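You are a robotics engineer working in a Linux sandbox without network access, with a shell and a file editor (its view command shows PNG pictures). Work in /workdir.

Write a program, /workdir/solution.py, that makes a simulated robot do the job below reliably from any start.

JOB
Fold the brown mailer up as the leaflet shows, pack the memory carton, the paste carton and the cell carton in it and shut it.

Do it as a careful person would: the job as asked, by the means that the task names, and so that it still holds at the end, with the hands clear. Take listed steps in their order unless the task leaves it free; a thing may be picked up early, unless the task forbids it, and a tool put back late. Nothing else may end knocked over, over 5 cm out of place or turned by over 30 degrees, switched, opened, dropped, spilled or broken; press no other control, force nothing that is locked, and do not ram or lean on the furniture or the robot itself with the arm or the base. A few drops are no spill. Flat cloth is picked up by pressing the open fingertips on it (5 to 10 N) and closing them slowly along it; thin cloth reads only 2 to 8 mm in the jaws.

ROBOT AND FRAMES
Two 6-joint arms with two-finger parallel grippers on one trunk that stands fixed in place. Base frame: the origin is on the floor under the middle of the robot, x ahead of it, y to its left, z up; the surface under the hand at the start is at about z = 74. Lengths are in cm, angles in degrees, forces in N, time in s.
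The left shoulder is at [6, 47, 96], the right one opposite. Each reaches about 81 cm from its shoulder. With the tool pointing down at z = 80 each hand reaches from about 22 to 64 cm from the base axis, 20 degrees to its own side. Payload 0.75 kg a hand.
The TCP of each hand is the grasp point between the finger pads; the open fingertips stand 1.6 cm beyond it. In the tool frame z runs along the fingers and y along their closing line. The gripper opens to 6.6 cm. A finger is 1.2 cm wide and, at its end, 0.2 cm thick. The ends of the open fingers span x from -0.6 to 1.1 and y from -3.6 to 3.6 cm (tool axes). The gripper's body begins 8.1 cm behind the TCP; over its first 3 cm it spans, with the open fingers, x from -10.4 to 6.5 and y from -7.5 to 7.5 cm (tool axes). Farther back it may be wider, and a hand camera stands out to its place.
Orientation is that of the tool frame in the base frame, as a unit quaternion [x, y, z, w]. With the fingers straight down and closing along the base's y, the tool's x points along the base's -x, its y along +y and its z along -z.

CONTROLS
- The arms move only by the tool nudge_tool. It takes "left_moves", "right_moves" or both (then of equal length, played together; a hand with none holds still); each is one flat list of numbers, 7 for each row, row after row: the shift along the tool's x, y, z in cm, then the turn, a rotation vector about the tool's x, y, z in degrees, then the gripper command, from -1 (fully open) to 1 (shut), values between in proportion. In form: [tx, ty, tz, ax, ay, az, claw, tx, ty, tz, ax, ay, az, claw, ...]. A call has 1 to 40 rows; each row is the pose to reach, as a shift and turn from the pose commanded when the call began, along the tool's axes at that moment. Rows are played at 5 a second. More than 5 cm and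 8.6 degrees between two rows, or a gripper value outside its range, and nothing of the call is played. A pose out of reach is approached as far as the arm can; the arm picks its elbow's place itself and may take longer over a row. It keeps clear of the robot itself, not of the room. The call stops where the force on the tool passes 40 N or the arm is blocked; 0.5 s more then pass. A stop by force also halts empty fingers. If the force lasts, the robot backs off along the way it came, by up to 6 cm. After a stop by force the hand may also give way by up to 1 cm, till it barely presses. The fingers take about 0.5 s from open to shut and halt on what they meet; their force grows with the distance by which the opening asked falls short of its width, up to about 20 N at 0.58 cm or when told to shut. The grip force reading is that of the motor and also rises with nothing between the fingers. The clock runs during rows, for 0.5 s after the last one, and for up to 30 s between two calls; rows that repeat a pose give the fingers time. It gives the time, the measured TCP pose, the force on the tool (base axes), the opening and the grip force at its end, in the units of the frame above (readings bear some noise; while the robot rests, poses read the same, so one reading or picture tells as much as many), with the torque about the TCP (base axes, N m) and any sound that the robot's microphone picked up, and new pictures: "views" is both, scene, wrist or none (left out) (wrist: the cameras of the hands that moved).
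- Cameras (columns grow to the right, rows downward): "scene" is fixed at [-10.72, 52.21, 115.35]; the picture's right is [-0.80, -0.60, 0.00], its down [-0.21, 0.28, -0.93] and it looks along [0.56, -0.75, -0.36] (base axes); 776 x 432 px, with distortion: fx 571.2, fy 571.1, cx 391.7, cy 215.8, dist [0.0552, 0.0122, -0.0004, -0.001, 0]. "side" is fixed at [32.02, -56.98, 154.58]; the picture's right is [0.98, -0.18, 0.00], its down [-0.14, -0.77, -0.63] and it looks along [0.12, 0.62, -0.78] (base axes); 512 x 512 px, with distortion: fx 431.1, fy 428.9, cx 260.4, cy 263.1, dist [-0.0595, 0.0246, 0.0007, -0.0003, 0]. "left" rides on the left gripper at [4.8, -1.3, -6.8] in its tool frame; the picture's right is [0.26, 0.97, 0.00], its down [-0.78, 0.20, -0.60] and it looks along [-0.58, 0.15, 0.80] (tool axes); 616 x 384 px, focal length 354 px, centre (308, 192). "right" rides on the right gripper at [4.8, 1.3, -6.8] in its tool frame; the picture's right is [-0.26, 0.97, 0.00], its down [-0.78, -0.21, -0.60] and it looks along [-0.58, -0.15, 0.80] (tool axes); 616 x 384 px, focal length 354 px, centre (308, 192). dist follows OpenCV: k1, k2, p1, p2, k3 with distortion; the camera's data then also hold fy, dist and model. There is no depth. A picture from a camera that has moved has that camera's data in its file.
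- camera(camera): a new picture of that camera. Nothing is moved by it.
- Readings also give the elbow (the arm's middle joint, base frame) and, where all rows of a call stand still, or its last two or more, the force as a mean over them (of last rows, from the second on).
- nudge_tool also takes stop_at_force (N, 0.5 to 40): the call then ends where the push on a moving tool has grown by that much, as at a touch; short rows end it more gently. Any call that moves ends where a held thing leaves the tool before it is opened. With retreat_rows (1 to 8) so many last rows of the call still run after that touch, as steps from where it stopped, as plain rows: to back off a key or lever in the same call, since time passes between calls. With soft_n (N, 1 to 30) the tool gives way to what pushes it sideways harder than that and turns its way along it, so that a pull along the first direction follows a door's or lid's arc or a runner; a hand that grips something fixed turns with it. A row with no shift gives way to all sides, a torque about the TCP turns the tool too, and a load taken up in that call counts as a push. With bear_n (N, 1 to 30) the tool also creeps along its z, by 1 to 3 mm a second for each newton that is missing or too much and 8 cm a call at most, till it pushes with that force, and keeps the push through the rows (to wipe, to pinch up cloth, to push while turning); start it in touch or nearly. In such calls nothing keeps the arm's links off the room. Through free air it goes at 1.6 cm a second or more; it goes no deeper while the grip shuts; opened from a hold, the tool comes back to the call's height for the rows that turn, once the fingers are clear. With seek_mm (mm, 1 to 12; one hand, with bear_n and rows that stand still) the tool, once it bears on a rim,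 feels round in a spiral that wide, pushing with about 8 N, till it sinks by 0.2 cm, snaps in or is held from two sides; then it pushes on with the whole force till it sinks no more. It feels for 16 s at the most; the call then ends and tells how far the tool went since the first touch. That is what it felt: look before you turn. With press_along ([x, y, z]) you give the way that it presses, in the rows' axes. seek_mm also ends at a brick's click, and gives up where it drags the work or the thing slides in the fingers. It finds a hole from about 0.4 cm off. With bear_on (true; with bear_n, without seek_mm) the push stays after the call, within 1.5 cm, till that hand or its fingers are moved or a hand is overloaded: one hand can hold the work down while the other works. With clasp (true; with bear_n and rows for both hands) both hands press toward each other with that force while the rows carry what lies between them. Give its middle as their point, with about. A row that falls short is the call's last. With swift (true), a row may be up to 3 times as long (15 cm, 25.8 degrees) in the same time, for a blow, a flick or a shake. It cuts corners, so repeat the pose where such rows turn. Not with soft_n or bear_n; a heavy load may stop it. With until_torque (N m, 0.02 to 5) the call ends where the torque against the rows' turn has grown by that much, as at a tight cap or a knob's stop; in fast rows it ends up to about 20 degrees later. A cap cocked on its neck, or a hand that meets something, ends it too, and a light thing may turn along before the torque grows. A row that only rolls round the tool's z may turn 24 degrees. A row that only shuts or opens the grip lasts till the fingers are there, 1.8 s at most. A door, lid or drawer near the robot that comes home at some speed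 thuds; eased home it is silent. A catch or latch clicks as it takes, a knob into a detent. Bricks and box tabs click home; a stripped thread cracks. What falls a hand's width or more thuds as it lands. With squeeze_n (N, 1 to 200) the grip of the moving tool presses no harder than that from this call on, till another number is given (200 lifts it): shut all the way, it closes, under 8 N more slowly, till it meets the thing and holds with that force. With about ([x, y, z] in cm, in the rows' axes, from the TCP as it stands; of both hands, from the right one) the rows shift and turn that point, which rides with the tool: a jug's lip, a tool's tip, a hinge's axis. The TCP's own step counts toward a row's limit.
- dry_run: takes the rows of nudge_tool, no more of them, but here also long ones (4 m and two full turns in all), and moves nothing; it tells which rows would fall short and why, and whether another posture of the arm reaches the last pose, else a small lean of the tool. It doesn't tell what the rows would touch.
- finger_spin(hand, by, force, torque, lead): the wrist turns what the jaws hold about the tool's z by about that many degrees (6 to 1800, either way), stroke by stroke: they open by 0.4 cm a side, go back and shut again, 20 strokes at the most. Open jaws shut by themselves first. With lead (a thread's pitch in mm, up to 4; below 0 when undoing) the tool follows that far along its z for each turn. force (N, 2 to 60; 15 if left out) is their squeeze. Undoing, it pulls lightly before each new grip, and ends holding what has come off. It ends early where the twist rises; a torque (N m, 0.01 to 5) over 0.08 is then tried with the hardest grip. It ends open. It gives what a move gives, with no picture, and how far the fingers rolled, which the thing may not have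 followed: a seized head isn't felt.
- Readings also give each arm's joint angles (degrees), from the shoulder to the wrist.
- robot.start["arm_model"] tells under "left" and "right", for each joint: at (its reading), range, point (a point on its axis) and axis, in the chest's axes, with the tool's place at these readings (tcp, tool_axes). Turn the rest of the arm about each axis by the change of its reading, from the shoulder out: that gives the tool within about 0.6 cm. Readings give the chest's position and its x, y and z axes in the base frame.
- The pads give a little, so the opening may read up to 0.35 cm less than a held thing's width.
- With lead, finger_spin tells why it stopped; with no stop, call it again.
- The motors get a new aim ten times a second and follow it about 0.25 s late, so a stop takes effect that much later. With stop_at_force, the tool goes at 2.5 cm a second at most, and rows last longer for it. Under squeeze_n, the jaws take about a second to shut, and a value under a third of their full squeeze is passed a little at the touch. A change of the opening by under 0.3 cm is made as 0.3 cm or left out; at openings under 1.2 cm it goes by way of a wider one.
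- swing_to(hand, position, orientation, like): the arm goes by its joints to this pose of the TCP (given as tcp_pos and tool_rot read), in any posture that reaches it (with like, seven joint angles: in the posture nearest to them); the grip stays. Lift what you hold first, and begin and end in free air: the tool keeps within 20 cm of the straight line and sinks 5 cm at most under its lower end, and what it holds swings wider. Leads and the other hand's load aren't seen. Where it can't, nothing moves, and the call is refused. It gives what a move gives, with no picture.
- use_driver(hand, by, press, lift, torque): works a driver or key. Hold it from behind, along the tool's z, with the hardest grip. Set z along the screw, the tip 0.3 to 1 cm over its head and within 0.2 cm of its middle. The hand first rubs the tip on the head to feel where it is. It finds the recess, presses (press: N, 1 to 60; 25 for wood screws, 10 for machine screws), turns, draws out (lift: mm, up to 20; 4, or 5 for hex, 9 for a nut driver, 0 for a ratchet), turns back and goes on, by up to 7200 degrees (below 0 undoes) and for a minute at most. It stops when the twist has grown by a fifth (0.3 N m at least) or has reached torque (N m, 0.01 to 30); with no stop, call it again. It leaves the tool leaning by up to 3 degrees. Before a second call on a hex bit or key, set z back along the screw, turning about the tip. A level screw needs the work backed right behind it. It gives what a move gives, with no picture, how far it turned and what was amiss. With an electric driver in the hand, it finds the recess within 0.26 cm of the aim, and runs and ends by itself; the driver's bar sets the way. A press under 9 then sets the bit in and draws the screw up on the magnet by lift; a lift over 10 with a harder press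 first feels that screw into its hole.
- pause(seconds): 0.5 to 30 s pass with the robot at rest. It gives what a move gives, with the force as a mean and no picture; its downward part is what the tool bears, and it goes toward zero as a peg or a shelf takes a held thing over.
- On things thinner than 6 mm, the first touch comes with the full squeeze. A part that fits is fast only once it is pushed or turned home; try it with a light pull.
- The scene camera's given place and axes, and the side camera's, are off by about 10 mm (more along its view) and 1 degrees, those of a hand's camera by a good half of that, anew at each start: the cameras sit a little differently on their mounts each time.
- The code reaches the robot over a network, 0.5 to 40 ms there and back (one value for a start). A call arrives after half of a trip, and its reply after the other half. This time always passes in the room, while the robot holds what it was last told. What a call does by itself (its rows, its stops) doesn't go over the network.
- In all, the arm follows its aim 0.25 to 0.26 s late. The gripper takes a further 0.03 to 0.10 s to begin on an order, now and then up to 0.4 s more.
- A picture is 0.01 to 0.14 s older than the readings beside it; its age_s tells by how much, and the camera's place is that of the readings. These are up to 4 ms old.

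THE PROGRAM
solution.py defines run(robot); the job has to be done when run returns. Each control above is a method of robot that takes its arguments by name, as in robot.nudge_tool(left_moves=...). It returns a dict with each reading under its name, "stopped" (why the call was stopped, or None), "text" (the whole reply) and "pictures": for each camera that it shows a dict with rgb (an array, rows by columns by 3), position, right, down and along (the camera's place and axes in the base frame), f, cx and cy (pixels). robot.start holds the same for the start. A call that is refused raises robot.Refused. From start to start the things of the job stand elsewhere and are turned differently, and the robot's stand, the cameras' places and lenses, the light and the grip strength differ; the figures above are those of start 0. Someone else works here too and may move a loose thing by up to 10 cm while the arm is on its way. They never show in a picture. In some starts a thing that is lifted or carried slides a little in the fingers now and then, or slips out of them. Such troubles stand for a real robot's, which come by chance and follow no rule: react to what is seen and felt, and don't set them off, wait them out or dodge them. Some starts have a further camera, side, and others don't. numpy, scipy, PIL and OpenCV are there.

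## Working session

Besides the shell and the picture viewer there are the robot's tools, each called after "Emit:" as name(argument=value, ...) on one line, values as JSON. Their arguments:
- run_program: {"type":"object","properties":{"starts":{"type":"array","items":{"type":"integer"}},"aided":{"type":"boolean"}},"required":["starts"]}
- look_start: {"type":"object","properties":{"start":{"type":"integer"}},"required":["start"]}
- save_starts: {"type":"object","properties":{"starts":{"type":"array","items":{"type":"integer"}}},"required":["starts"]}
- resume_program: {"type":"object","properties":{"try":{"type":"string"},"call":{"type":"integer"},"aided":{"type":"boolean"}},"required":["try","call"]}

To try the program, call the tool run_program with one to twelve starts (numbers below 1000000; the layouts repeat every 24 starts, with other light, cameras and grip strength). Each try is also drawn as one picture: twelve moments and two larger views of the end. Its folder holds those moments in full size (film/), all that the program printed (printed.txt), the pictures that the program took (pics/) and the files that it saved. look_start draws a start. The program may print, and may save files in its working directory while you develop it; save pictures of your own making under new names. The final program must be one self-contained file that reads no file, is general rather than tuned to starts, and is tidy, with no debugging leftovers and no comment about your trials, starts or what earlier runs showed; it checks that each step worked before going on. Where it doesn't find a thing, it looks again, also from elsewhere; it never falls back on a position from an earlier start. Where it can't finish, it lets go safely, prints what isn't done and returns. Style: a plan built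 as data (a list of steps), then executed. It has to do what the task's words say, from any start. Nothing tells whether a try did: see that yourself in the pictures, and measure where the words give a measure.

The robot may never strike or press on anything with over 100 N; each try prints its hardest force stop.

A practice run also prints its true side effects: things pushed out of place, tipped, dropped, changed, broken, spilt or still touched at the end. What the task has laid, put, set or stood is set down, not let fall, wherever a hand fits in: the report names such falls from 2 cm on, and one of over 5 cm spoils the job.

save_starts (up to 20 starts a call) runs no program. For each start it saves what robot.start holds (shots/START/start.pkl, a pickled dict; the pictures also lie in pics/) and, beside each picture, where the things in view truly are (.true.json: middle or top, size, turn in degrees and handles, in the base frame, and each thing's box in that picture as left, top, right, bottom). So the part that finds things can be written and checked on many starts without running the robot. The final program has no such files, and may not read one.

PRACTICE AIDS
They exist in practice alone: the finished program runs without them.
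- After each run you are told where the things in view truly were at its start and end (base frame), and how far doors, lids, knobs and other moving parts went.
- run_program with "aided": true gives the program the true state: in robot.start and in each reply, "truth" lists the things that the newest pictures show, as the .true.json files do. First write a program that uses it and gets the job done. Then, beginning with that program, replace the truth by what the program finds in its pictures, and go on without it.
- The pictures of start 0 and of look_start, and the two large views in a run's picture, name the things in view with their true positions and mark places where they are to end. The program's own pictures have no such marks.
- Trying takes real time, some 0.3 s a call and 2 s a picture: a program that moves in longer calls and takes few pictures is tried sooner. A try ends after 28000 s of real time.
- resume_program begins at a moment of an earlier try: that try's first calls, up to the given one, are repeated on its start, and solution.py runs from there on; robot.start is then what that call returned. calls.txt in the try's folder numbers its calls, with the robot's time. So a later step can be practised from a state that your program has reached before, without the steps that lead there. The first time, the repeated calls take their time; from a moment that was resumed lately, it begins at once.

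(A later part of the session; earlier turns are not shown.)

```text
truly, parts that move: brown mailer right back ear turns from 90 (shut) to 0 (open) degrees: 0 at the start, -21.2 to 148 on the way, 89.4 at the end; brown mailer right outer wall turns from 90 (shut) to 0 (open) degrees: -0 at the start, -0 to 90.4 on the way, 89.6 at the end; brown mailer right wall top turns from 90 (shut) to 0 (open) degrees: -0 at the start, -0 to 98 on the way, 81.5 at the end; brown mailer back wall turns from 90 (shut) to 0 (open) degrees: -0 at the start, -0.1 to 92.7 on the way, 91.1 at the end; brown mailer right inner wall turns from 90 (shut) to 0 (open) degrees: -0 at the start, -0.1 to 113.4 on the way, 97.8 at the end; brown mailer right lid wing turns from 90 (shut) to 0 (open) degrees: 0 at the start, 0 to 153 on the way, 89.7 at the end; brown mailer right front ear turns from 90 (shut) to 0 (open) degrees: -0 at the start, -11.8 to 154.9 on the way, 89.4 at the end; brown mailer lid turns from 90 (shut) to 0 (open) degrees: -0 at the start, -5.8 to 87.6 on the way, 54.1 at the end
NOT DONE shut the lid

start 196: the program ran to its end; ended at 1306 s after 771 calls; force stops 0; side effects: none; picture: runs/075_start196/film.png
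truly, at the start (base frame, cm): brown mailer middle [40.5, -23.2, 74.1], turned -99.0 degrees; memory carton middle [37.0, 11.1, 74.8], turned -165.0 degrees; brown mailer inside top [40.9, -23.2, 74.3], turned -99.0 degrees; paste carton middle [47.3, 9.4, 74.9], turned -87.0 degrees; cell carton middle [57.4, 3.4, 74.8], turned -112.0 degrees; brown mailer front wall middle [32.3, -21.8, 74.1], turned to 0.0 degrees (shut 90.0, open 0.0); brown mailer right front ear middle [30.7, -32.5, 74.1], turned to -0.0 degrees (shut 90.0, open 0.0); brown mailer right outer wall middle [38.6, -35.0, 74.1], turned to -0.0 degrees (shut 90.0, open 0.0); brown mailer right wall top middle [38.0, -38.5, 74.1], turned to -0.0 degrees (shut 90.0, open 0.0); brown mailer back wall middle [48.7, -24.5, 74.1], turned to -0.0 degrees (shut 90.0, open 0.0); brown mailer right back ear middle [46.8, -35.1, 74.1], turned to 0.0 degrees (shut 90.0, open 0.0); brown mailer left front ear middle [34.2, -11.2, 74.1], turned to -0.0 degrees (shut 90.0, open 0.0); brown mailer right inner wall middle [37.5, -41.8, 74.1], turned to -0.0 degrees (shut 90.0, open 0.0); brown mailer left outer wall middle [42.4, -11.3, 74.1], turned to -0.0 degrees (shut 90.0, open 0.0); brown mailer left inner wall middle [43.5, -4.5, 74.1], turned to -0.0 degrees (shut 90.0, open 0.0); brown mailer left back ear middle [50.3, -13.9, 74.1], turned to 0.0 degrees (shut 90.0, open 0.0)
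truly, at the end (base frame, cm): brown mailer middle [41.6, -10.3, 74.1], turned -91.0 degrees; memory carton middle [42.1, -11.2, 75.1], turned 0.0 degrees; paste carton middle [42.0, -15.1, 75.2], turned 179.0 degrees; cell carton middle [42.2, -5.8, 75.1], turned 179.0 degrees; brown mailer right lid wing middle [41.1, -17.8, 81.4], turned to 93.4 degrees (shut 90.0, open 0.0); brown mailer right wall top middle [41.5, -18.8, 80.5], turned to 82.4 degrees (shut 90.0, open 0.0); brown mailer left wall top middle [41.7, -1.7, 80.5], turned to 81.1 degrees (shut 90.0, open 0.0); brown mailer left lid wing middle [41.3, -2.8, 81.4], turned to 95.6 degrees (shut 90.0, open 0.0); brown mailer right outer wall middle [41.5, -19.1, 77.3], turned to 89.6 degrees (shut 90.0, open 0.0); brown mailer right inner wall middle [41.5, -18.4, 77.5], turned to 96.9 degrees (shut 90.0, open 0.0); brown mailer left outer wall middle [41.7, -1.4, 77.3], turned to 89.6 degrees (shut 90.0, open 0.0); brown mailer left inner wall middle [41.7, -2.1, 77.5], turned to 98.2 degrees (shut 90.0, open 0.0); brown mailer tuck flap middle [35.8, -10.2, 85.4], turned to 51.4 degrees (shut 90.0, open 0.0); brown mailer lid middle [42.5, -10.3, 83.3], turned to 53.8 degrees (shut 90.0, open 0.0); brown mailer front wall middle [36.5, -10.2, 77.3], turned to 90.8 degrees (shut 90.0, open 0.0); brown mailer back wall middle [46.7, -10.3, 77.3], turned to 91.2 degrees (shut 90.0, open 0.0)
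truly, parts that move: brown mailer front wall turns from 90 (shut) to 0 (open) degrees: 0 at the start, 0 to 139.9 on the way, 90.8 at the end; brown mailer right front ear turns from 90 (shut) to 0 (open) degrees: -0 at the start, -7.7 to 157.2 on the way, 89.4 at the end; brown mailer right outer wall turns from 90 (shut) to 0 (open) degrees: -0 at the start, -0 to 90.4 on the way, 89.6 at the end; brown mailer right wall top turns from 90 (shut) to 0 (open) degrees: -0 at the start, -0 to 98 on the way, 82.4 at the end; brown mailer back wall turns from 90 (shut) to 0 (open) degrees: -0 at the start, -0.1 to 92.7 on the way, 91.2 at the end; brown mailer right back ear turns from 90 (shut) to 0 (open) degrees: 0 at the start, -23.5 to 152.8 on the way, 89.4 at the end; brown mailer left front ear turns from 90 (shut) to 0 (open) degrees: -0 at the start, -6.9 to 169.9 on the way, 89.5 at the end; brown mailer right inner wall turns from 90 (shut) to 0 (open) degrees: -0 at the start, -0 to 112.4 on the way, 96.9 at the end
NOT DONE shut the lid

start 200: the program ran to its end; ended at 1325 s after 779 calls; force stops 0; side effects: none; picture: runs/075_start200/film.png
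truly, at the start (base frame, cm): brown mailer middle [37.8, -13.6, 74.1], turned -85.0 degrees; memory carton middle [38.1, 17.8, 74.8], turned 6.0 degrees; brown mailer inside top [38.2, -13.6, 74.3], turned -85.0 degrees; paste carton middle [49.8, 16.1, 74.9], turned -78.0 degrees; cell carton middle [64.2, 16.3, 74.8], turned 175.0 degrees; brown mailer left inner wall middle [36.2, 5.2, 74.1], turned to -0.0 degrees (shut 90.0, open 0.0); brown mailer left wall top middle [36.5, 1.8, 74.1], turned to -0.0 degrees (shut 90.0, open 0.0); brown mailer left outer wall middle [36.8, -1.6, 74.1], turned to -0.0 degrees (shut 90.0, open 0.0); brown mailer left front ear middle [28.8, -3.6, 74.1], turned to -0.0 degrees (shut 90.0, open 0.0); brown mailer front wall middle [29.6, -14.3, 74.1], turned to 0.0 degrees (shut 90.0, open 0.0); brown mailer left back ear middle [45.0, -2.2, 74.1], turned to 0.0 degrees (shut 90.0, open 0.0); brown mailer right front ear middle [30.6, -25.0, 74.1], turned to -0.0 degrees (shut 90.0, open 0.0); brown mailer left lid wing middle [53.3, -2.2, 74.1], turned to 0.0 degrees (shut 90.0, open 0.0); brown mailer right outer wall middle [38.9, -25.5, 74.1], turned to -0.0 degrees (shut 90.0, open 0.0); brown mailer back wall middle [46.1, -12.9, 74.1], turned to -0.0 degrees (shut 90.0, open 0.0); brown mailer right wall top middle [39.2, -29.0, 74.1], turned to 0.0 degrees (shut 90.0, open 0.0)
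truly, at the end (base frame, cm): brown mailer right wall top middle [44.7, -18.9, 80.5], turned to 80.8 degrees (shut 90.0, open 0.0); brown mailer left wall top middle [43.0, -1.9, 80.5], turned to 81.3 degrees (shut 90.0, open 0.0); brown mailer right outer wall middle [44.8, -19.2, 77.3], turned to 89.6 degrees (shut 90.0, open 0.0); brown mailer right inner wall middle [44.7, -18.5, 77.5], turned to 98.5 degrees (shut 90.0, open 0.0); brown mailer right lid wing middle [44.8, -17.9, 77.9], turned to 93.3 degrees (shut 90.0, open 0.0); brown mailer left outer wall middle [43.0, -1.6, 77.3], turned to 89.6 degrees (shut 90.0, open 0.0); brown mailer left inner wall middle [43.1, -2.3, 77.5], turned to 98.0 degrees (shut 90.0, open 0.0); brown mailer left lid wing middle [43.3, -2.9, 77.9], turned to 95.1 degrees (shut 90.0, open 0.0); brown mailer lid middle [43.9, -10.4, 80.2], turned to 91.5 degrees (shut 90.0, open 0.0); brown mailer front wall middle [38.7, -10.9, 77.3], turned to 89.2 degrees (shut 90.0, open 0.0); brown mailer tuck flap middle [39.0, -10.9, 77.2], turned to 88.1 degrees (shut 90.0, open 0.0); brown mailer back wall middle [48.9, -9.9, 77.3], turned to 91.1 degrees (shut 90.0, open 0.0); washing basket middle [40.0, -54.0, 75.7], turned -90.0 degrees; screen cloth middle [44.0, -56.5, 76.4], its own corners [[36.9, -47.5, 74.5], [35.0, -54.0, 74.5], [51.7, -60.8, 77.8], [50.2, -51.3, 76.7]], 29% lying open; cloth tray middle [63.5, -57.0, 75.2], turned -90.0 degrees
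truly, parts that move: brown mailer left inner wall turns from 90 (shut) to 0 (open) degrees: -0 at the start, -0.1 to 113.1 on the way, 98 at the end; brown mailer left wall top turns from 90 (shut) to 0 (open) degrees: -0 at the start, -0 to 98.3 on the way, 81.3 at the end; brown mailer left outer wall turns from 90 (shut) to 0 (open) degrees: -0 at the start, -0.2 to 90.5 on the way, 89.6 at the end; brown mailer left front ear turns from 90 (shut) to 0 (open) degrees: -0 at the start, -13.1 to 163.6 on the way, 90 at the end; brown mailer front wall turns from 90 (shut) to 0 (open) degrees: 0 at the start, 0 to 142.8 on the way, 89.2 at the end; brown mailer left back ear turns from 90 (shut) to 0 (open) degrees: 0 at the start, -18.9 to 156.1 on the way, 90.6 at the end; brown mailer right front ear turns from 90 (shut) to 0 (open) degrees: -0 at the start, -15 to 154.1 on the way, 89.5 at the end; brown mailer left lid wing turns from 90 (shut) to 0 (open) degrees: 0 at the start, 0 to 161 on the way, 95.1 at the end
END

start 206: the program ran to its end; ended at 1429 s after 836 calls; force stops 0; side effects: none; picture: runs/075_start206/film.png
truly, at the start (base frame, cm): brown mailer middle [36.5, -20.7, 74.1], turned -107.0 degrees; memory carton middle [55.8, 7.4, 74.8], turned -156.0 degrees; brown mailer inside top [36.9, -20.8, 74.3], turned -107.0 degrees; paste carton middle [32.6, 12.8, 74.9], turned -129.0 degrees; cell carton middle [44.5, 12.0, 74.8], turned 44.0 degrees; brown mailer right back ear middle [41.2, -33.3, 74.1], turned to 0.0 degrees (shut 90.0, open 0.0); brown mailer back wall middle [44.5, -23.1, 74.1], turned to -0.0 degrees (shut 90.0, open 0.0); brown mailer right lid wing middle [49.3, -35.0, 74.1], turned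 to 0.0 degrees (shut 90.0, open 0.0); brown mailer right outer wall middle [33.0, -32.2, 74.1], turned to -0.0 degrees (shut 90.0, open 0.0); brown mailer lid middle [52.3, -25.4, 74.1], turned to -0.0 degrees (shut 90.0, open 0.0); brown mailer right wall top middle [32.0, -35.5, 74.1], turned to -0.0 degrees (shut 90.0, open 0.0); brown mailer right inner wall middle [31.1, -38.8, 74.1], turned to -0.0 degrees (shut 90.0, open 0.0); brown mailer right front ear middle [25.6, -28.6, 74.1], turned to -0.0 degrees (shut 90.0, open 0.0); brown mailer left back ear middle [47.4, -12.7, 74.1], turned to 0.0 degrees (shut 90.0, open 0.0); brown mailer front wall middle [28.6, -18.3, 74.1], turned to 0.0 degrees (shut 90.0, open 0.0); brown mailer tuck flap middle [59.7, -27.7, 74.1], turned to -0.0 degrees (shut 90.0, open 0.0)
truly, at the end (base frame, cm): brown mailer right wall top middle [44.8, -19.8, 80.5], turned to 79.8 degrees (shut 90.0, open 0.0); brown mailer left wall top middle [42.4, -2.9, 80.5], turned to 80.9 degrees (shut 90.0, open 0.0); brown mailer right outer wall middle [44.9, -20.1, 77.3], turned to 89.6 degrees (shut 90.0, open 0.0); brown mailer right inner wall middle [44.8, -19.4, 77.5], turned to 99.4 degrees (shut 90.0, open 0.0); brown mailer right lid wing middle [44.9, -18.9, 77.9], turned to 92.6 degrees (shut 90.0, open 0.0); brown mailer left outer wall middle [42.4, -2.6, 77.3], turned to 89.6 degrees (shut 90.0, open 0.0); brown mailer left inner wall middle [42.5, -3.3, 77.5], turned to 98.3 degrees (shut 90.0, open 0.0); brown mailer left lid wing middle [42.7, -3.9, 77.9], turned to 94.7 degrees (shut 90.0, open 0.0); brown mailer lid middle [43.7, -11.4, 80.2], turned to 91.5 degrees (shut 90.0, open 0.0); brown mailer front wall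 middle [38.5, -12.1, 77.3], turned to 89.2 degrees (shut 90.0, open 0.0); brown mailer tuck flap middle [38.8, -12.1, 77.2], turned to 88.1 degrees (shut 90.0, open 0.0); brown mailer back wall middle [48.7, -10.6, 77.3], turned to 91.1 degrees (shut 90.0, open 0.0); washing basket middle [40.0, -64.0, 75.7], turned -90.0 degrees; screen cloth middle [44.0, -66.5, 76.4], its own corners [[36.9, -57.5, 74.5], [35.0, -64.0, 74.5], [51.7, -70.8, 77.8], [50.2, -61.3, 76.7]], 29% lying open
truly, parts that move: brown mailer right back ear turns from 90 (shut) to 0 (open) degrees: 0 at the start, -22.5 to 149.6 on the way, 89.5 at the end; brown mailer back wall turns from 90 (shut) to 0 (open) degrees: -0 at the start, -0 to 92.7 on the way, 91.1 at the end; brown mailer right lid wing turns from 90 (shut) to 0 (open) degrees: 0 at the start, -0.3 to 157.7 on the way, 92.6 at the end; brown mailer right outer wall turns from 90 (shut) to 0 (open) degrees: -0 at the start, -0 to 90.4 on the way, 89.6 at the end; brown mailer lid turns from 90 (shut) to 0 (open) degrees: -0 at the start, -5.8 to 91.5 on the way, 91.5 at the end; brown mailer right wall top turns from 90 (shut) to 0 (open) degrees: -0 at the start, -0 to 93.6 on the way, 79.8 at the end; brown mailer right inner wall turns from 90 (shut) to 0 (open) degrees: -0 at the start, -0 to 115.9 on the way, 99.4 at the end; brown mailer right front ear turns from 90 (shut) to 0 (open) degrees: -0 at the start, -13.3 to 156.6 on the way, 89.5 at the end
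END

start 197: the program ran to its end; ended at 1157 s after 643 calls; force stops 0; side effects: none; picture: runs/075_start197/film.png
truly, at the start (base frame, cm): brown mailer middle [40.8, -9.3, 74.1], turned -173.0 degrees; memory carton middle [60.7, 5.8, 74.8], turned -107.0 degrees; brown mailer inside top [40.8, -9.7, 74.3], turned -173.0 degrees; paste carton middle [38.6, 7.6, 74.9], turned -23.0 degrees; cell carton middle [47.5, 10.9, 74.8], turned -94.0 degrees; brown mailer right back ear middle [31.1, -18.7, 74.1], turned to 0.0 degrees (shut 90.0, open 0.0); brown mailer right outer wall middle [28.9, -10.8, 74.1], turned to -0.0 degrees (shut 90.0, open 0.0); brown mailer right wall top middle [25.4, -11.2, 74.1], turned to -0.0 degrees (shut 90.0, open 0.0); brown mailer back wall middle [41.8, -17.5, 74.1], turned to -0.0 degrees (shut 90.0, open 0.0); brown mailer front wall middle [39.8, -1.1, 74.1], turned to 0.0 degrees (shut 90.0, open 0.0); brown mailer right inner wall middle [22.0, -11.6, 74.1], turned to -0.0 degrees (shut 90.0, open 0.0); brown mailer right front ear middle [29.1, -2.5, 74.1], turned to -0.0 degrees (shut 90.0, open 0.0); brown mailer right lid wing middle [32.8, -26.8, 74.1], turned to 0.0 degrees (shut 90.0, open 0.0); brown mailer lid middle [42.8, -25.6, 74.1], turned to -0.0 degrees (shut 90.0, open 0.0); brown mailer left front ear middle [50.4, 0.1, 74.1], turned to -0.0 degrees (shut 90.0, open 0.0); brown mailer left back ear middle [52.4, -16.1, 74.1], turned to 0.0 degrees (shut 90.0, open 0.0)
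truly, at the end (base frame, cm): brown mailer right wall top middle [41.4, -19.2, 80.5], turned to 82.7 degrees (shut 90.0, open 0.0); brown mailer left wall top middle [41.5, -2.2, 80.5], turned to 80.8 degrees (shut 90.0, open 0.0); brown mailer right outer wall middle [41.4, -19.5, 77.3], turned to 89.6 degrees (shut 90.0, open 0.0); brown mailer right inner wall middle [41.4, -18.8, 77.5], turned to 96.5 degrees (shut 90.0, open 0.0); brown mailer right lid wing middle [41.5, -18.3, 77.9], turned to 93.0 degrees (shut 90.0, open 0.0); brown mailer left outer wall middle [41.5, -1.8, 77.3], turned to 89.6 degrees (shut 90.0, open 0.0); brown mailer left inner wall middle [41.5, -2.6, 77.5], turned to 98.4 degrees (shut 90.0, open 0.0); brown mailer left lid wing middle [41.7, -3.2, 77.9], turned to 95.4 degrees (shut 90.0, open 0.0); brown mailer lid middle [41.5, -10.7, 80.2], turned to 91.5 degrees (shut 90.0, open 0.0); brown mailer front wall middle [36.3, -10.6, 77.3], turned to 89.2 degrees (shut 90.0, open 0.0); brown mailer tuck flap middle [36.6, -10.6, 77.2], turned to 88.1 degrees (shut 90.0, open 0.0); brown mailer back wall middle [46.5, -10.7, 77.3], turned to 91.1 degrees (shut 90.0, open 0.0); washing basket middle [40.0, -64.0, 75.7], turned -90.0 degrees; screen cloth middle [44.0, -66.5, 76.4], its own corners [[36.9, -57.5, 74.5], [35.0, -64.0, 74.5], [51.7, -70.8, 77.8], [50.2, -61.3, 76.7]], 29% lying open
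truly, parts that move: brown mailer right back ear turns from 90 (shut) to 0 (open) degrees: 0 at the start, -22.9 to 148.2 on the way, 89.4 at the end; brown mailer right outer wall turns from 90 (shut) to 0 (open) degrees: -0 at the start, -0 to 90.4 on the way, 89.6 at the end; brown mailer right wall top turns from 90 (shut) to 0 (open) degrees: -0 at the start, -0 to 98.2 on the way, 82.7 at the end; brown mailer back wall turns from 90 (shut) to 0 (open) degrees: -0 at the start, -0 to 92.7 on the way, 91.1 at the end; brown mailer front wall turns from 90 (shut) to 0 (open) degrees: 0 at the start, 0 to 143.5 on the way, 89.2 at the end; brown mailer right inner wall turns from 90 (shut) to 0 (open) degrees: -0 at the start, -0 to 114.1 on the way, 96.5 at the end; brown mailer right front ear turns from 90 (shut) to 0 (open) degrees: -0 at the start, -16.9 to 156.4 on the way, 89.4 at the end; brown mailer right lid wing turns from 90 (shut) to 0 (open) degrees: 0 at the start, -0.2 to 157 on the way, 93 at the end
END

start 198: the program ran to its end; ended at 1231 s after 699 calls; force stops 0; side effects: none; picture: runs/075_start198/film.png
truly, at the start (base frame, cm): brown mailer middle [37.9, -13.3, 74.1], turned -108.0 degrees; memory carton middle [40.0, 20.3, 74.8], turned 137.0 degrees; brown mailer inside top [38.3, -13.5, 74.3], turned -108.0 degrees; paste carton middle [57.8, 10.0, 74.9], turned 21.0 degrees; cell carton middle [49.0, 12.3, 74.8], turned 95.0 degrees; brown mailer right front ear middle [26.9, -21.1, 74.1], turned to -0.0 degrees (shut 90.0, open 0.0); brown mailer front wall middle [30.1, -10.8, 74.1], turned to 0.0 degrees (shut 90.0, open 0.0); brown mailer right outer wall middle [34.2, -24.8, 74.1], turned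 to -0.0 degrees (shut 90.0, open 0.0); brown mailer right wall top middle [33.2, -28.1, 74.1], turned to 0.0 degrees (shut 90.0, open 0.0); brown mailer left front ear middle [33.5, -0.6, 74.1], turned to -0.0 degrees (shut 90.0, open 0.0); brown mailer left inner wall middle [43.7, 4.6, 74.1], turned to -0.0 degrees (shut 90.0, open 0.0); brown mailer left wall top middle [42.7, 1.4, 74.1], turned to -0.0 degrees (shut 90.0, open 0.0); brown mailer right inner wall middle [32.1, -31.3, 74.1], turned to 0.0 degrees (shut 90.0, open 0.0); brown mailer right back ear middle [42.4, -26.1, 74.1], turned to 0.0 degrees (shut 90.0, open 0.0); brown mailer back wall middle [45.9, -15.9, 74.1], turned to -0.0 degrees (shut 90.0, open 0.0); brown mailer left outer wall middle [41.6, -1.9, 74.1], turned to -0.0 degrees (shut 90.0, open 0.0)
truly, at the end (base frame, cm): brown mailer right wall top middle [41.6, -19.1, 80.5], turned to 82.0 degrees (shut 90.0, open 0.0); brown mailer left wall top middle [41.3, -2.0, 80.5], turned to 81.0 degrees (shut 90.0, open 0.0); brown mailer right outer wall middle [41.6, -19.4, 77.3], turned to 89.6 degrees (shut 90.0, open 0.0); brown mailer right inner wall middle [41.6, -18.7, 77.5], turned to 97.3 degrees (shut 90.0, open 0.0); brown mailer right lid wing middle [41.7, -18.1, 77.9], turned to 93.0 degrees (shut 90.0, open 0.0); brown mailer left outer wall middle [41.3, -1.7, 77.3], turned to 89.6 degrees (shut 90.0, open 0.0); brown mailer left inner wall middle [41.3, -2.4, 77.5], turned to 98.3 degrees (shut 90.0, open 0.0); brown mailer left lid wing middle [41.4, -3.0, 77.9], turned to 94.8 degrees (shut 90.0, open 0.0); brown mailer lid middle [41.5, -10.6, 80.2], turned to 91.5 degrees (shut 90.0, open 0.0); brown mailer front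 wall middle [36.2, -10.6, 77.3], turned to 89.2 degrees (shut 90.0, open 0.0); brown mailer tuck flap middle [36.5, -10.6, 77.2], turned to 88.1 degrees (shut 90.0, open 0.0); brown mailer back wall middle [46.5, -10.5, 77.3], turned to 91.2 degrees (shut 90.0, open 0.0); washing basket middle [40.0, -54.0, 75.7], turned -90.0 degrees; screen cloth middle [44.0, -56.5, 76.4], its own corners [[37.0, -47.5, 74.5], [35.1, -54.0, 74.5], [51.7, -60.8, 77.8], [50.2, -51.3, 76.7]], 29% lying open; cloth tray middle [63.5, -57.0, 75.2], turned -90.0 degrees; leaflet middle [81.2, 7.3, 87.3], turned -89.0 degrees
truly, parts that move: brown mailer right front ear turns from 90 (shut) to 0 (open) degrees: -0 at the start, -6.2 to 159.2 on the way, 89.5 at the end; brown mailer front wall turns from 90 (shut) to 0 (open) degrees: 0 at the start, 0 to 139 on the way, 89.2 at the end; brown mailer right outer wall turns from 90 (shut) to 0 (open) degrees: -0 at the start, -0 to 90.4 on the way, 89.6 at the end; brown mailer right wall top turns from 90 (shut) to 0 (open) degrees: 0 at the start, 0 to 97.6 on the way, 82 at the end; brown mailer left front ear turns from 90 (shut) to 0 (open) degrees: -0 at the start, -6.1 to 163.9 on the way, 89.7 at the end; brown mailer left inner wall turns from 90 (shut) to 0 (open) degrees: -0 at the start, -0.1 to 112.3 on the way, 98.3 at the end; brown mailer left wall top turns from 90 (shut) to 0 (open) degrees: -0 at the start, -0 to 98.2 on the way, 81 at the end; brown mailer right inner wall turns from 90 (shut) to 0 (open) degrees: 0 at the start, 0 to 112 on the way, 97.3 at the end
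END

start 202: the program ran to its end; ended at 1208 s after 673 calls; force stops 0; side effects: none; picture: runs/075_start202/film.png
truly, at the start (base frame, cm): brown mailer middle [46.0, -24.5, 74.1], turned -164.0 degrees; memory carton middle [61.0, 12.3, 74.8], turned -118.0 degrees; brown mailer inside top [46.1, -24.9, 74.3], turned -164.0 degrees; paste carton middle [46.4, 11.7, 74.9], turned -71.0 degrees; cell carton middle [47.5, 1.3, 74.8], turned 152.0 degrees; brown mailer right front ear middle [33.3, -19.7, 74.1], turned to -0.0 degrees (shut 90.0, open 0.0); brown mailer right outer wall middle [34.5, -27.9, 74.1], turned to -0.0 degrees (shut 90.0, open 0.0); brown mailer right wall top middle [31.1, -28.9, 74.1], turned to -0.0 degrees (shut 90.0, open 0.0); brown mailer front wall middle [43.6, -16.5, 74.1], turned to 0.0 degrees (shut 90.0, open 0.0); brown mailer right inner wall middle [27.9, -29.8, 74.1], turned to -0.0 degrees (shut 90.0, open 0.0); brown mailer right back ear middle [38.0, -35.3, 74.1], turned to 0.0 degrees (shut 90.0, open 0.0); brown mailer back wall middle [48.3, -32.4, 74.1], turned to -0.0 degrees (shut 90.0, open 0.0); brown mailer left front ear middle [54.0, -13.6, 74.1], turned to -0.0 degrees (shut 90.0, open 0.0); brown mailer left outer wall middle [57.5, -21.1, 74.1], turned to -0.0 degrees (shut 90.0, open 0.0); brown mailer right lid wing middle [41.0, -43.1, 74.1], turned to 0.0 degrees (shut 90.0, open 0.0); brown mailer lid middle [50.6, -40.2, 74.1], turned to -0.0 degrees (shut 90.0, open 0.0)
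truly, at the end (base frame, cm): brown mailer left wall top middle [41.7, -1.1, 80.5], turned to 83.2 degrees (shut 90.0, open 0.0); brown mailer right wall top middle [40.9, -18.1, 80.5], turned to 83.9 degrees (shut 90.0, open 0.0); brown mailer left outer wall middle [41.7, -0.8, 77.3], turned to 89.6 degrees (shut 90.0, open 0.0); brown mailer right outer wall middle [40.9, -18.5, 77.3], turned to 89.6 degrees (shut 90.0, open 0.0); brown mailer left inner wall middle [41.6, -1.5, 77.5], turned to 96.1 degrees (shut 90.0, open 0.0); brown mailer left lid wing middle [41.8, -2.1, 77.9], turned to 93.9 degrees (shut 90.0, open 0.0); brown mailer right inner wall middle [40.9, -17.8, 77.5], turned to 95.4 degrees (shut 90.0, open 0.0); brown mailer right lid wing middle [41.1, -17.1, 77.9], turned to 94.8 degrees (shut 90.0, open 0.0); brown mailer lid middle [41.3, -9.6, 80.2], turned to 91.5 degrees (shut 90.0, open 0.0); brown mailer front wall middle [36.1, -9.4, 77.3], turned to 89.3 degrees (shut 90.0, open 0.0); brown mailer tuck flap middle [36.4, -9.4, 77.2], turned to 88.1 degrees (shut 90.0, open 0.0); brown mailer back wall middle [46.4, -9.9, 77.3], turned to 91.2 degrees (shut 90.0, open 0.0); washing basket middle [45.0, -64.0, 75.7], turned -90.0 degrees; screen cloth middle [49.0, -66.5, 76.4], its own corners [[42.0, -57.5, 74.5], [40.1, -64.0, 74.5], [56.7, -70.8, 77.8], [55.3, -61.3, 76.7]], 29% lying open
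truly, parts that move: brown mailer right front ear turns from 90 (shut) to 0 (open) degrees: -0 at the start, -11.9 to 156.9 on the way, 89.4 at the end; brown mailer right outer wall turns from 90 (shut) to 0 (open) degrees: -0 at the start, -0 to 90.4 on the way, 89.6 at the end; brown mailer right wall top turns from 90 (shut) to 0 (open) degrees: -0 at the start, -0 to 97.2 on the way, 83.9 at the end; brown mailer front wall turns from 90 (shut) to 0 (open) degrees: 0 at the start, 0 to 141.4 on the way, 89.3 at the end; brown mailer right inner wall turns from 90 (shut) to 0 (open) degrees: -0 at the start, -0 to 112.5 on the way, 95.4 at the end; brown mailer right back ear turns from 90 (shut) to 0 (open) degrees: 0 at the start, -22.3 to 146.5 on the way, 89.4 at the end; brown mailer back wall turns from 90 (shut) to 0 (open) degrees: -0 at the start, -0 to 92.7 on the way, 91.2 at the end; brown mailer left front ear turns from 90 (shut) to 0 (open) degrees: -0 at the start, -10.1 to 167.3 on the way, 89.5 at the end
END

start 209: the program ran to its end; ended at 1189 s after 650 calls; force stops 1, the hardest at 40 N; side effects: none; picture: runs/075_start209/film.png
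truly, at the start (base frame, cm): brown mailer middle [42.1, -22.7, 74.1], turned -80.0 degrees; memory carton middle [35.8, 12.0, 74.8], turned -34.0 degrees; brown mailer inside top [42.5, -22.6, 74.3], turned -80.0 degrees; paste carton middle [51.5, 11.0, 74.9], turned -12.0 degrees; cell carton middle [50.1, -2.4, 74.8], turned 62.0 degrees; brown mailer front wall middle [34.0, -24.1, 74.1], turned to 0.0 degrees (shut 90.0, open 0.0); brown mailer left front ear middle [32.3, -13.4, 74.1], turned to -0.0 degrees (shut 90.0, open 0.0); brown mailer left outer wall middle [40.1, -10.8, 74.1], turned to -0.0 degrees (shut 90.0, open 0.0); brown mailer left inner wall middle [38.9, -4.0, 74.1], turned to -0.0 degrees (shut 90.0, open 0.0); brown mailer right front ear middle [35.9, -34.6, 74.1], turned to -0.0 degrees (shut 90.0, open 0.0); brown mailer back wall middle [50.3, -21.2, 74.1], turned to -0.0 degrees (shut 90.0, open 0.0); brown mailer left wall top middle [39.5, -7.4, 74.1], turned to -0.0 degrees (shut 90.0, open 0.0); brown mailer right outer wall middle [44.2, -34.5, 74.1], turned to -0.0 degrees (shut 90.0, open 0.0); brown mailer left back ear middle [48.4, -10.7, 74.1], turned to 0.0 degrees (shut 90.0, open 0.0); brown mailer right wall top middle [44.8, -37.9, 74.1], turned to -0.0 degrees (shut 90.0, open 0.0); brown mailer right back ear middle [52.0, -31.9, 74.1], turned to 0.0 degrees (shut 90.0, open 0.0)
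truly, at the end (base frame, cm): brown mailer right wall top middle [40.8, -18.6, 80.5], turned to 82.8 degrees (shut 90.0, open 0.0); brown mailer left wall top middle [41.0, -1.5, 80.5], turned to 81.6 degrees (shut 90.0, open 0.0); brown mailer right outer wall middle [40.8, -18.9, 77.3], turned to 89.6 degrees (shut 90.0, open 0.0); brown mailer right inner wall middle [40.8, -18.2, 77.5], turned to 96.5 degrees (shut 90.0, open 0.0); brown mailer left outer wall middle [41.0, -1.2, 77.3], turned to 89.6 degrees (shut 90.0, open 0.0); brown mailer right lid wing middle [41.0, -17.6, 77.9], turned to 93.9 degrees (shut 90.0, open 0.0); brown mailer left inner wall middle [41.0, -1.9, 77.5], turned to 97.6 degrees (shut 90.0, open 0.0); brown mailer left lid wing middle [41.1, -2.6, 77.9], turned to 95.6 degrees (shut 90.0, open 0.0); brown mailer lid middle [40.9, -10.1, 80.2], turned to 91.5 degrees (shut 90.0, open 0.0); brown mailer front wall middle [35.7, -10.0, 77.3], turned to 89.3 degrees (shut 90.0, open 0.0); brown mailer tuck flap middle [36.0, -10.0, 77.2], turned to 88.1 degrees (shut 90.0, open 0.0); brown mailer back wall middle [46.0, -10.1, 77.3], turned to 91.1 degrees (shut 90.0, open 0.0); washing basket middle [40.0, -64.0, 75.7], turned -90.0 degrees; screen cloth middle [44.0, -66.5, 76.4], its own corners [[36.9, -57.5, 74.5], [35.0, -64.0, 74.5], [51.7, -70.8, 77.8], [50.2, -61.3, 76.7]], 29% lying open
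truly, parts that move: brown mailer front wall turns from 90 (shut) to 0 (open) degrees: 0 at the start, 0 to 142.6 on the way, 89.3 at the end; brown mailer left front ear turns from 90 (shut) to 0 (open) degrees: -0 at the start, -12.6 to 166.2 on the way, 89.5 at the end; brown mailer left outer wall turns from 90 (shut) to 0 (open) degrees: -0 at the start, -0.2 to 90.4 on the way, 89.6 at the end; brown mailer left inner wall turns from 90 (shut) to 0 (open) degrees: -0 at the start, -0 to 116.1 on the way, 97.6 at the end; brown mailer right front ear turns from 90 (shut) to 0 (open) degrees: -0 at the start, -14.6 to 158.9 on the way, 89.5 at the end; brown mailer back wall turns from 90 (shut) to 0 (open) degrees: -0 at the start, -0.1 to 92.7 on the way, 91.1 at the end; brown mailer left wall top turns from 90 (shut) to 0 (open) degrees: -0 at the start, -0 to 98.3 on the way, 81.6 at the end; brown mailer right outer wall turns from 90 (shut) to 0 (open) degrees: -0 at the start, -0 to 90.4 on the way, 89.6 at the end
END
```

```bash
cd /workdir; for s in 192 193 195 196 200 206; do echo == $s; sed -n '/bend the tuck/,$p' runs/075_start$s/log.txt | sed -E 's/ t[0-9]+ cpu[0-9.]+//; s/ [LR](WT|IW|OW|BE|FE)=[0-9]+(\([+-][0-9]+\))?//g' | cut -c1-150 | tr '\n' ' ' | sed 's/ #\([0-9]*\) \([a-z]\)/\n#\1 \2/g' | sed 's/   */ /g'; echo; done
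```

```text
== 192
#617 bend the tuck #646 M[42.0,-10.1,0.0] e[-0.3,-0.1,0.1] L=2 T=57 
#646 shut the lid INJECTED MISS ('O', (0.8, 0, 2.2)) 
#656 stopped in row 4 (right hand): the held thing left the tool; the commanded pose is now the measured one #693 M[41.5,-10.3,-2.0] e[-0.3,-0.1,-0.1] FW=91 L=53 T=56 
#693 hold the mailer #696 M[41.5,-10.3,-2.0] e[-0.3,-0.3,-0.4] #702 M[41.5,-10.3,-2.0] e[-0.3,-0.0,-0.1] 
#702 shut the lid 
#712 stopped in row 5 (right hand): the held thing left the tool; the commanded pose is now the measured one #749 M[41.8,-10.1,-2.0] e[-0.2,-0.2,0.2] L=54 T=53 
#749 hold the mailer #752 M[41.8,-10.1,-2.0] e[-0.2,-0.3,-0.1] #758 M[41.8,-10.1,-2.0] e[-0.2,-0.1,0.2] 
#758 shut the lid 
#768 stopped in row 5 (right hand): the held thing left the tool; the commanded pose is now the measured one #805 M[42.4,-10.3,0.0] e[-0.3,-0.1,-0.1] L=54 T=53 #811 M[42.4,-10.3,0.0] e[-0.3,-0.1,-0.2] #811 NOT DONE shut the lid 
== 193
#612 bend the tuck #641 M[41.1,-10.3,1.0] e[0.2,-0.1,-0.1] L=2 T=56 
#641 shut the lid INJECTED MISS ('O', (0.5, 0, 1.6)) #682 M[40.4,-10.5,-2.0] e[0.2,-0.1,0.0] FW=91 L=53 T=56 
#682 hold the mailer #685 M[40.4,-10.5,-2.0] e[0.2,-0.2,-0.3] #691 M[40.4,-10.6,-2.0] e[0.3,-0.0,-0.2] 
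#691 shut the lid 
#701 stopped in row 4 (right hand): the held thing left the tool; the commanded pose is now the measured one #738 M[41.1,-10.6,-1.0] e[0.2,-0.0,0.1] L=54 T=49 
#738 hold the mailer #741 M[41.1,-10.6,-1.0] e[0.2,-0.1,-0.2] #747 M[41.1,-10.6,-1.0] e[0.2,-0.1,-0.2] 
#747 shut the lid 
#757 stopped in row 5 (right hand): the held thing left the tool; the commanded pose is now the measured one #794 M[42.5,-10.7,3.0] e[0.1,-0.1,-0.3] L=54 T=46 #800 M[42.5,-10.7,3.0] e[0.2,-0.1,-0.4] #800 NOT DONE shut the lid 
== 195
#686 bend the tuck #715 M[41.5,-9.9,0.0] e[0.1,-0.2,0.7] L=2 T=57(-4) 
#715 shut the lid INJECTED MISS ('T', 92) #756 M[41.4,-10.1,0.0] e[0.1,-0.1,0.4] FW=91 L=54 T=48 
#756 hold the mailer #759 M[41.4,-10.1,0.0] e[0.1,-0.2,-0.1] #765 M[41.4,-10.1,0.0] e[0.1,-0.1,0.1] 
#765 shut the lid 
#775 stopped in row 5 (right hand): the held thing left the tool; the commanded pose is now the measured one #812 M[42.2,-10.2,3.0] e[0.1,-0.1,0.9] L=54 T=44 
#812 hold the mailer #815 M[42.2,-10.2,3.0] e[0.2,-0.2,0.4] #821 M[42.2,-10.2,3.0] e[0.1,-0.2,0.5] 
#821 shut the lid 
#831 stopped in row 5 (right hand): the held thing left the tool; the commanded pose is now the measured one #868 M[44.0,-10.2,9.0] e[0.1,-0.1,0.4] L=54 T=42 #874 M[44.0,-10.2,9.0] e[0.1,-0.1,0.1] #874 NOT DONE shut the lid 
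== 196
#573 bend the tuck #602 M[41.1,-9.7,0.0] e[-0.1,-0.1,0.5] L=0 T=58 
#602 shut the lid INJECTED MISS ('O', (0, 0, 3)) 
#608 stopped in row 4 (right hand): the held thing left the tool; the commanded pose is now the measured one #649 M[40.4,-10.0,-5.0] e[-0.2,-0.1,0.3] FW=91 L=53 T=58 
#649 hold the mailer #652 M[40.4,-10.0,-5.0] e[-0.1,-0.2,0.0] #658 M[40.4,-10.0,-5.0] e[-0.1,-0.2,-0.1] 
#658 shut the lid 
#668 stopped in row 5 (right hand): the held thing left the tool; the commanded pose is now the measured one #705 M[40.9,-10.1,-3.0] e[-0.1,-0.2,0.2] L=54 T=52 
#705 hold the mailer #708 M[40.9,-10.1,-3.0] e[-0.1,-0.3,-0.0] #714 M[40.9,-10.2,-3.0] e[-0.1,-0.1,-0.2] 
#714 shut the lid 
#716 stopped in row 12 (right hand): the held thing left the tool; the commanded pose is now the measured one 
#724 stopped in row 4 (right hand): the held thing left the tool; the commanded pose is now the measured one #765 M[41.6,-10.3,-1.0] e[-0.1,-0.1,0.3] L=54 T=51 #771 M[41.6,-10.3,-1.0] e[-0.2,-0.1,0.2] #771 NOT DONE shut the lid 
== 200
#543 bend the tuck #572 M[41.7,-10.0,0.0] e[0.2,-0.3,0.4] L=1 T=57(-3) 
#572 shut the lid INJECTED MISS ('T', 85) #613 M[41.8,-10.0,1.0] e[0.1,-0.3,-0.3] FW=91 BW=91 L=54 T=45 
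#613 hold the mailer #616 M[41.8,-10.0,1.0] e[0.1,-0.4,-0.5] #622 M[41.8,-10.0,1.0] e[0.1,-0.2,-0.4] 
#622 shut the lid 
#632 stopped in row 3 (right hand): the held thing left the tool; the commanded pose is now the measured one #669 M[43.7,-10.1,5.0] e[0.1,-0.2,0.1] L=55 T=32 
#669 hold the mailer #672 M[43.7,-10.1,5.0] e[0.1,-0.4,-0.2] #678 M[43.7,-10.1,5.0] e[0.1,-0.2,-0.0] 
#678 bend the tuck #709 M[43.7,-10.2,5.0] e[0.2,-0.2,0.1] L=43 T=29 
#709 bend the tuck #738 M[43.8,-10.3,6.0] e[0.1,-0.2,-0.5] L=20 T=45 
#738 shut the lid #779 L=92 T=88(-5) #779 END 
== 206
#572 bend the tuck #601 M[41.5,-10.8,1.0] e[0.0,0.2,0.3] L=0 T=58 
#601 shut the lid INJECTED MISS ('T', 100) #642 M[42.3,-10.8,5.0] e[0.0,0.1,0.1] BW=91 L=54 T=46 
#642 hold the mailer #645 M[42.3,-10.8,5.0] e[0.0,0.0,-0.2] #651 M[42.3,-10.9,5.0] e[0.0,0.2,-0.0] 
#651 shut the lid 
#657 stopped in row 4 (right hand): the held thing left the tool; the commanded pose is now the measured one #698 M[43.8,-10.8,9.0] e[0.1,0.2,-0.4] L=55 T=32 
#698 hold the mailer #701 M[43.8,-10.8,9.0] e[0.1,0.1,-0.7] #707 M[43.8,-10.8,9.0] e[0.1,0.1,-0.5] 
#707 bend the tuck #710 FAILED a pose was out of reach #720 M[43.8,-10.9,8.0] e[0.0,0.2,0.4] 
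#720 hold the mailer #723 M[43.8,-10.9,8.0] e[-0.0,0.1,0.2] #729 M[43.8,-10.9,8.0] e[0.0,0.2,0.4] 
#729 bend the tuck #760 M[43.8,-10.9,8.0] e[0.1,0.1,0.4] L=44 T=28(-6) 
#760 bend the tuck #789 M[43.8,-11.1,9.0] e[0.1,0.2,-0.5] L=18 T=45 
#789 shut the lid 
#795 stopped in row 4 (right hand): the held thing left the tool; the commanded pose is now the measured one #836 L=92 T=88(-3) #836 END 
```

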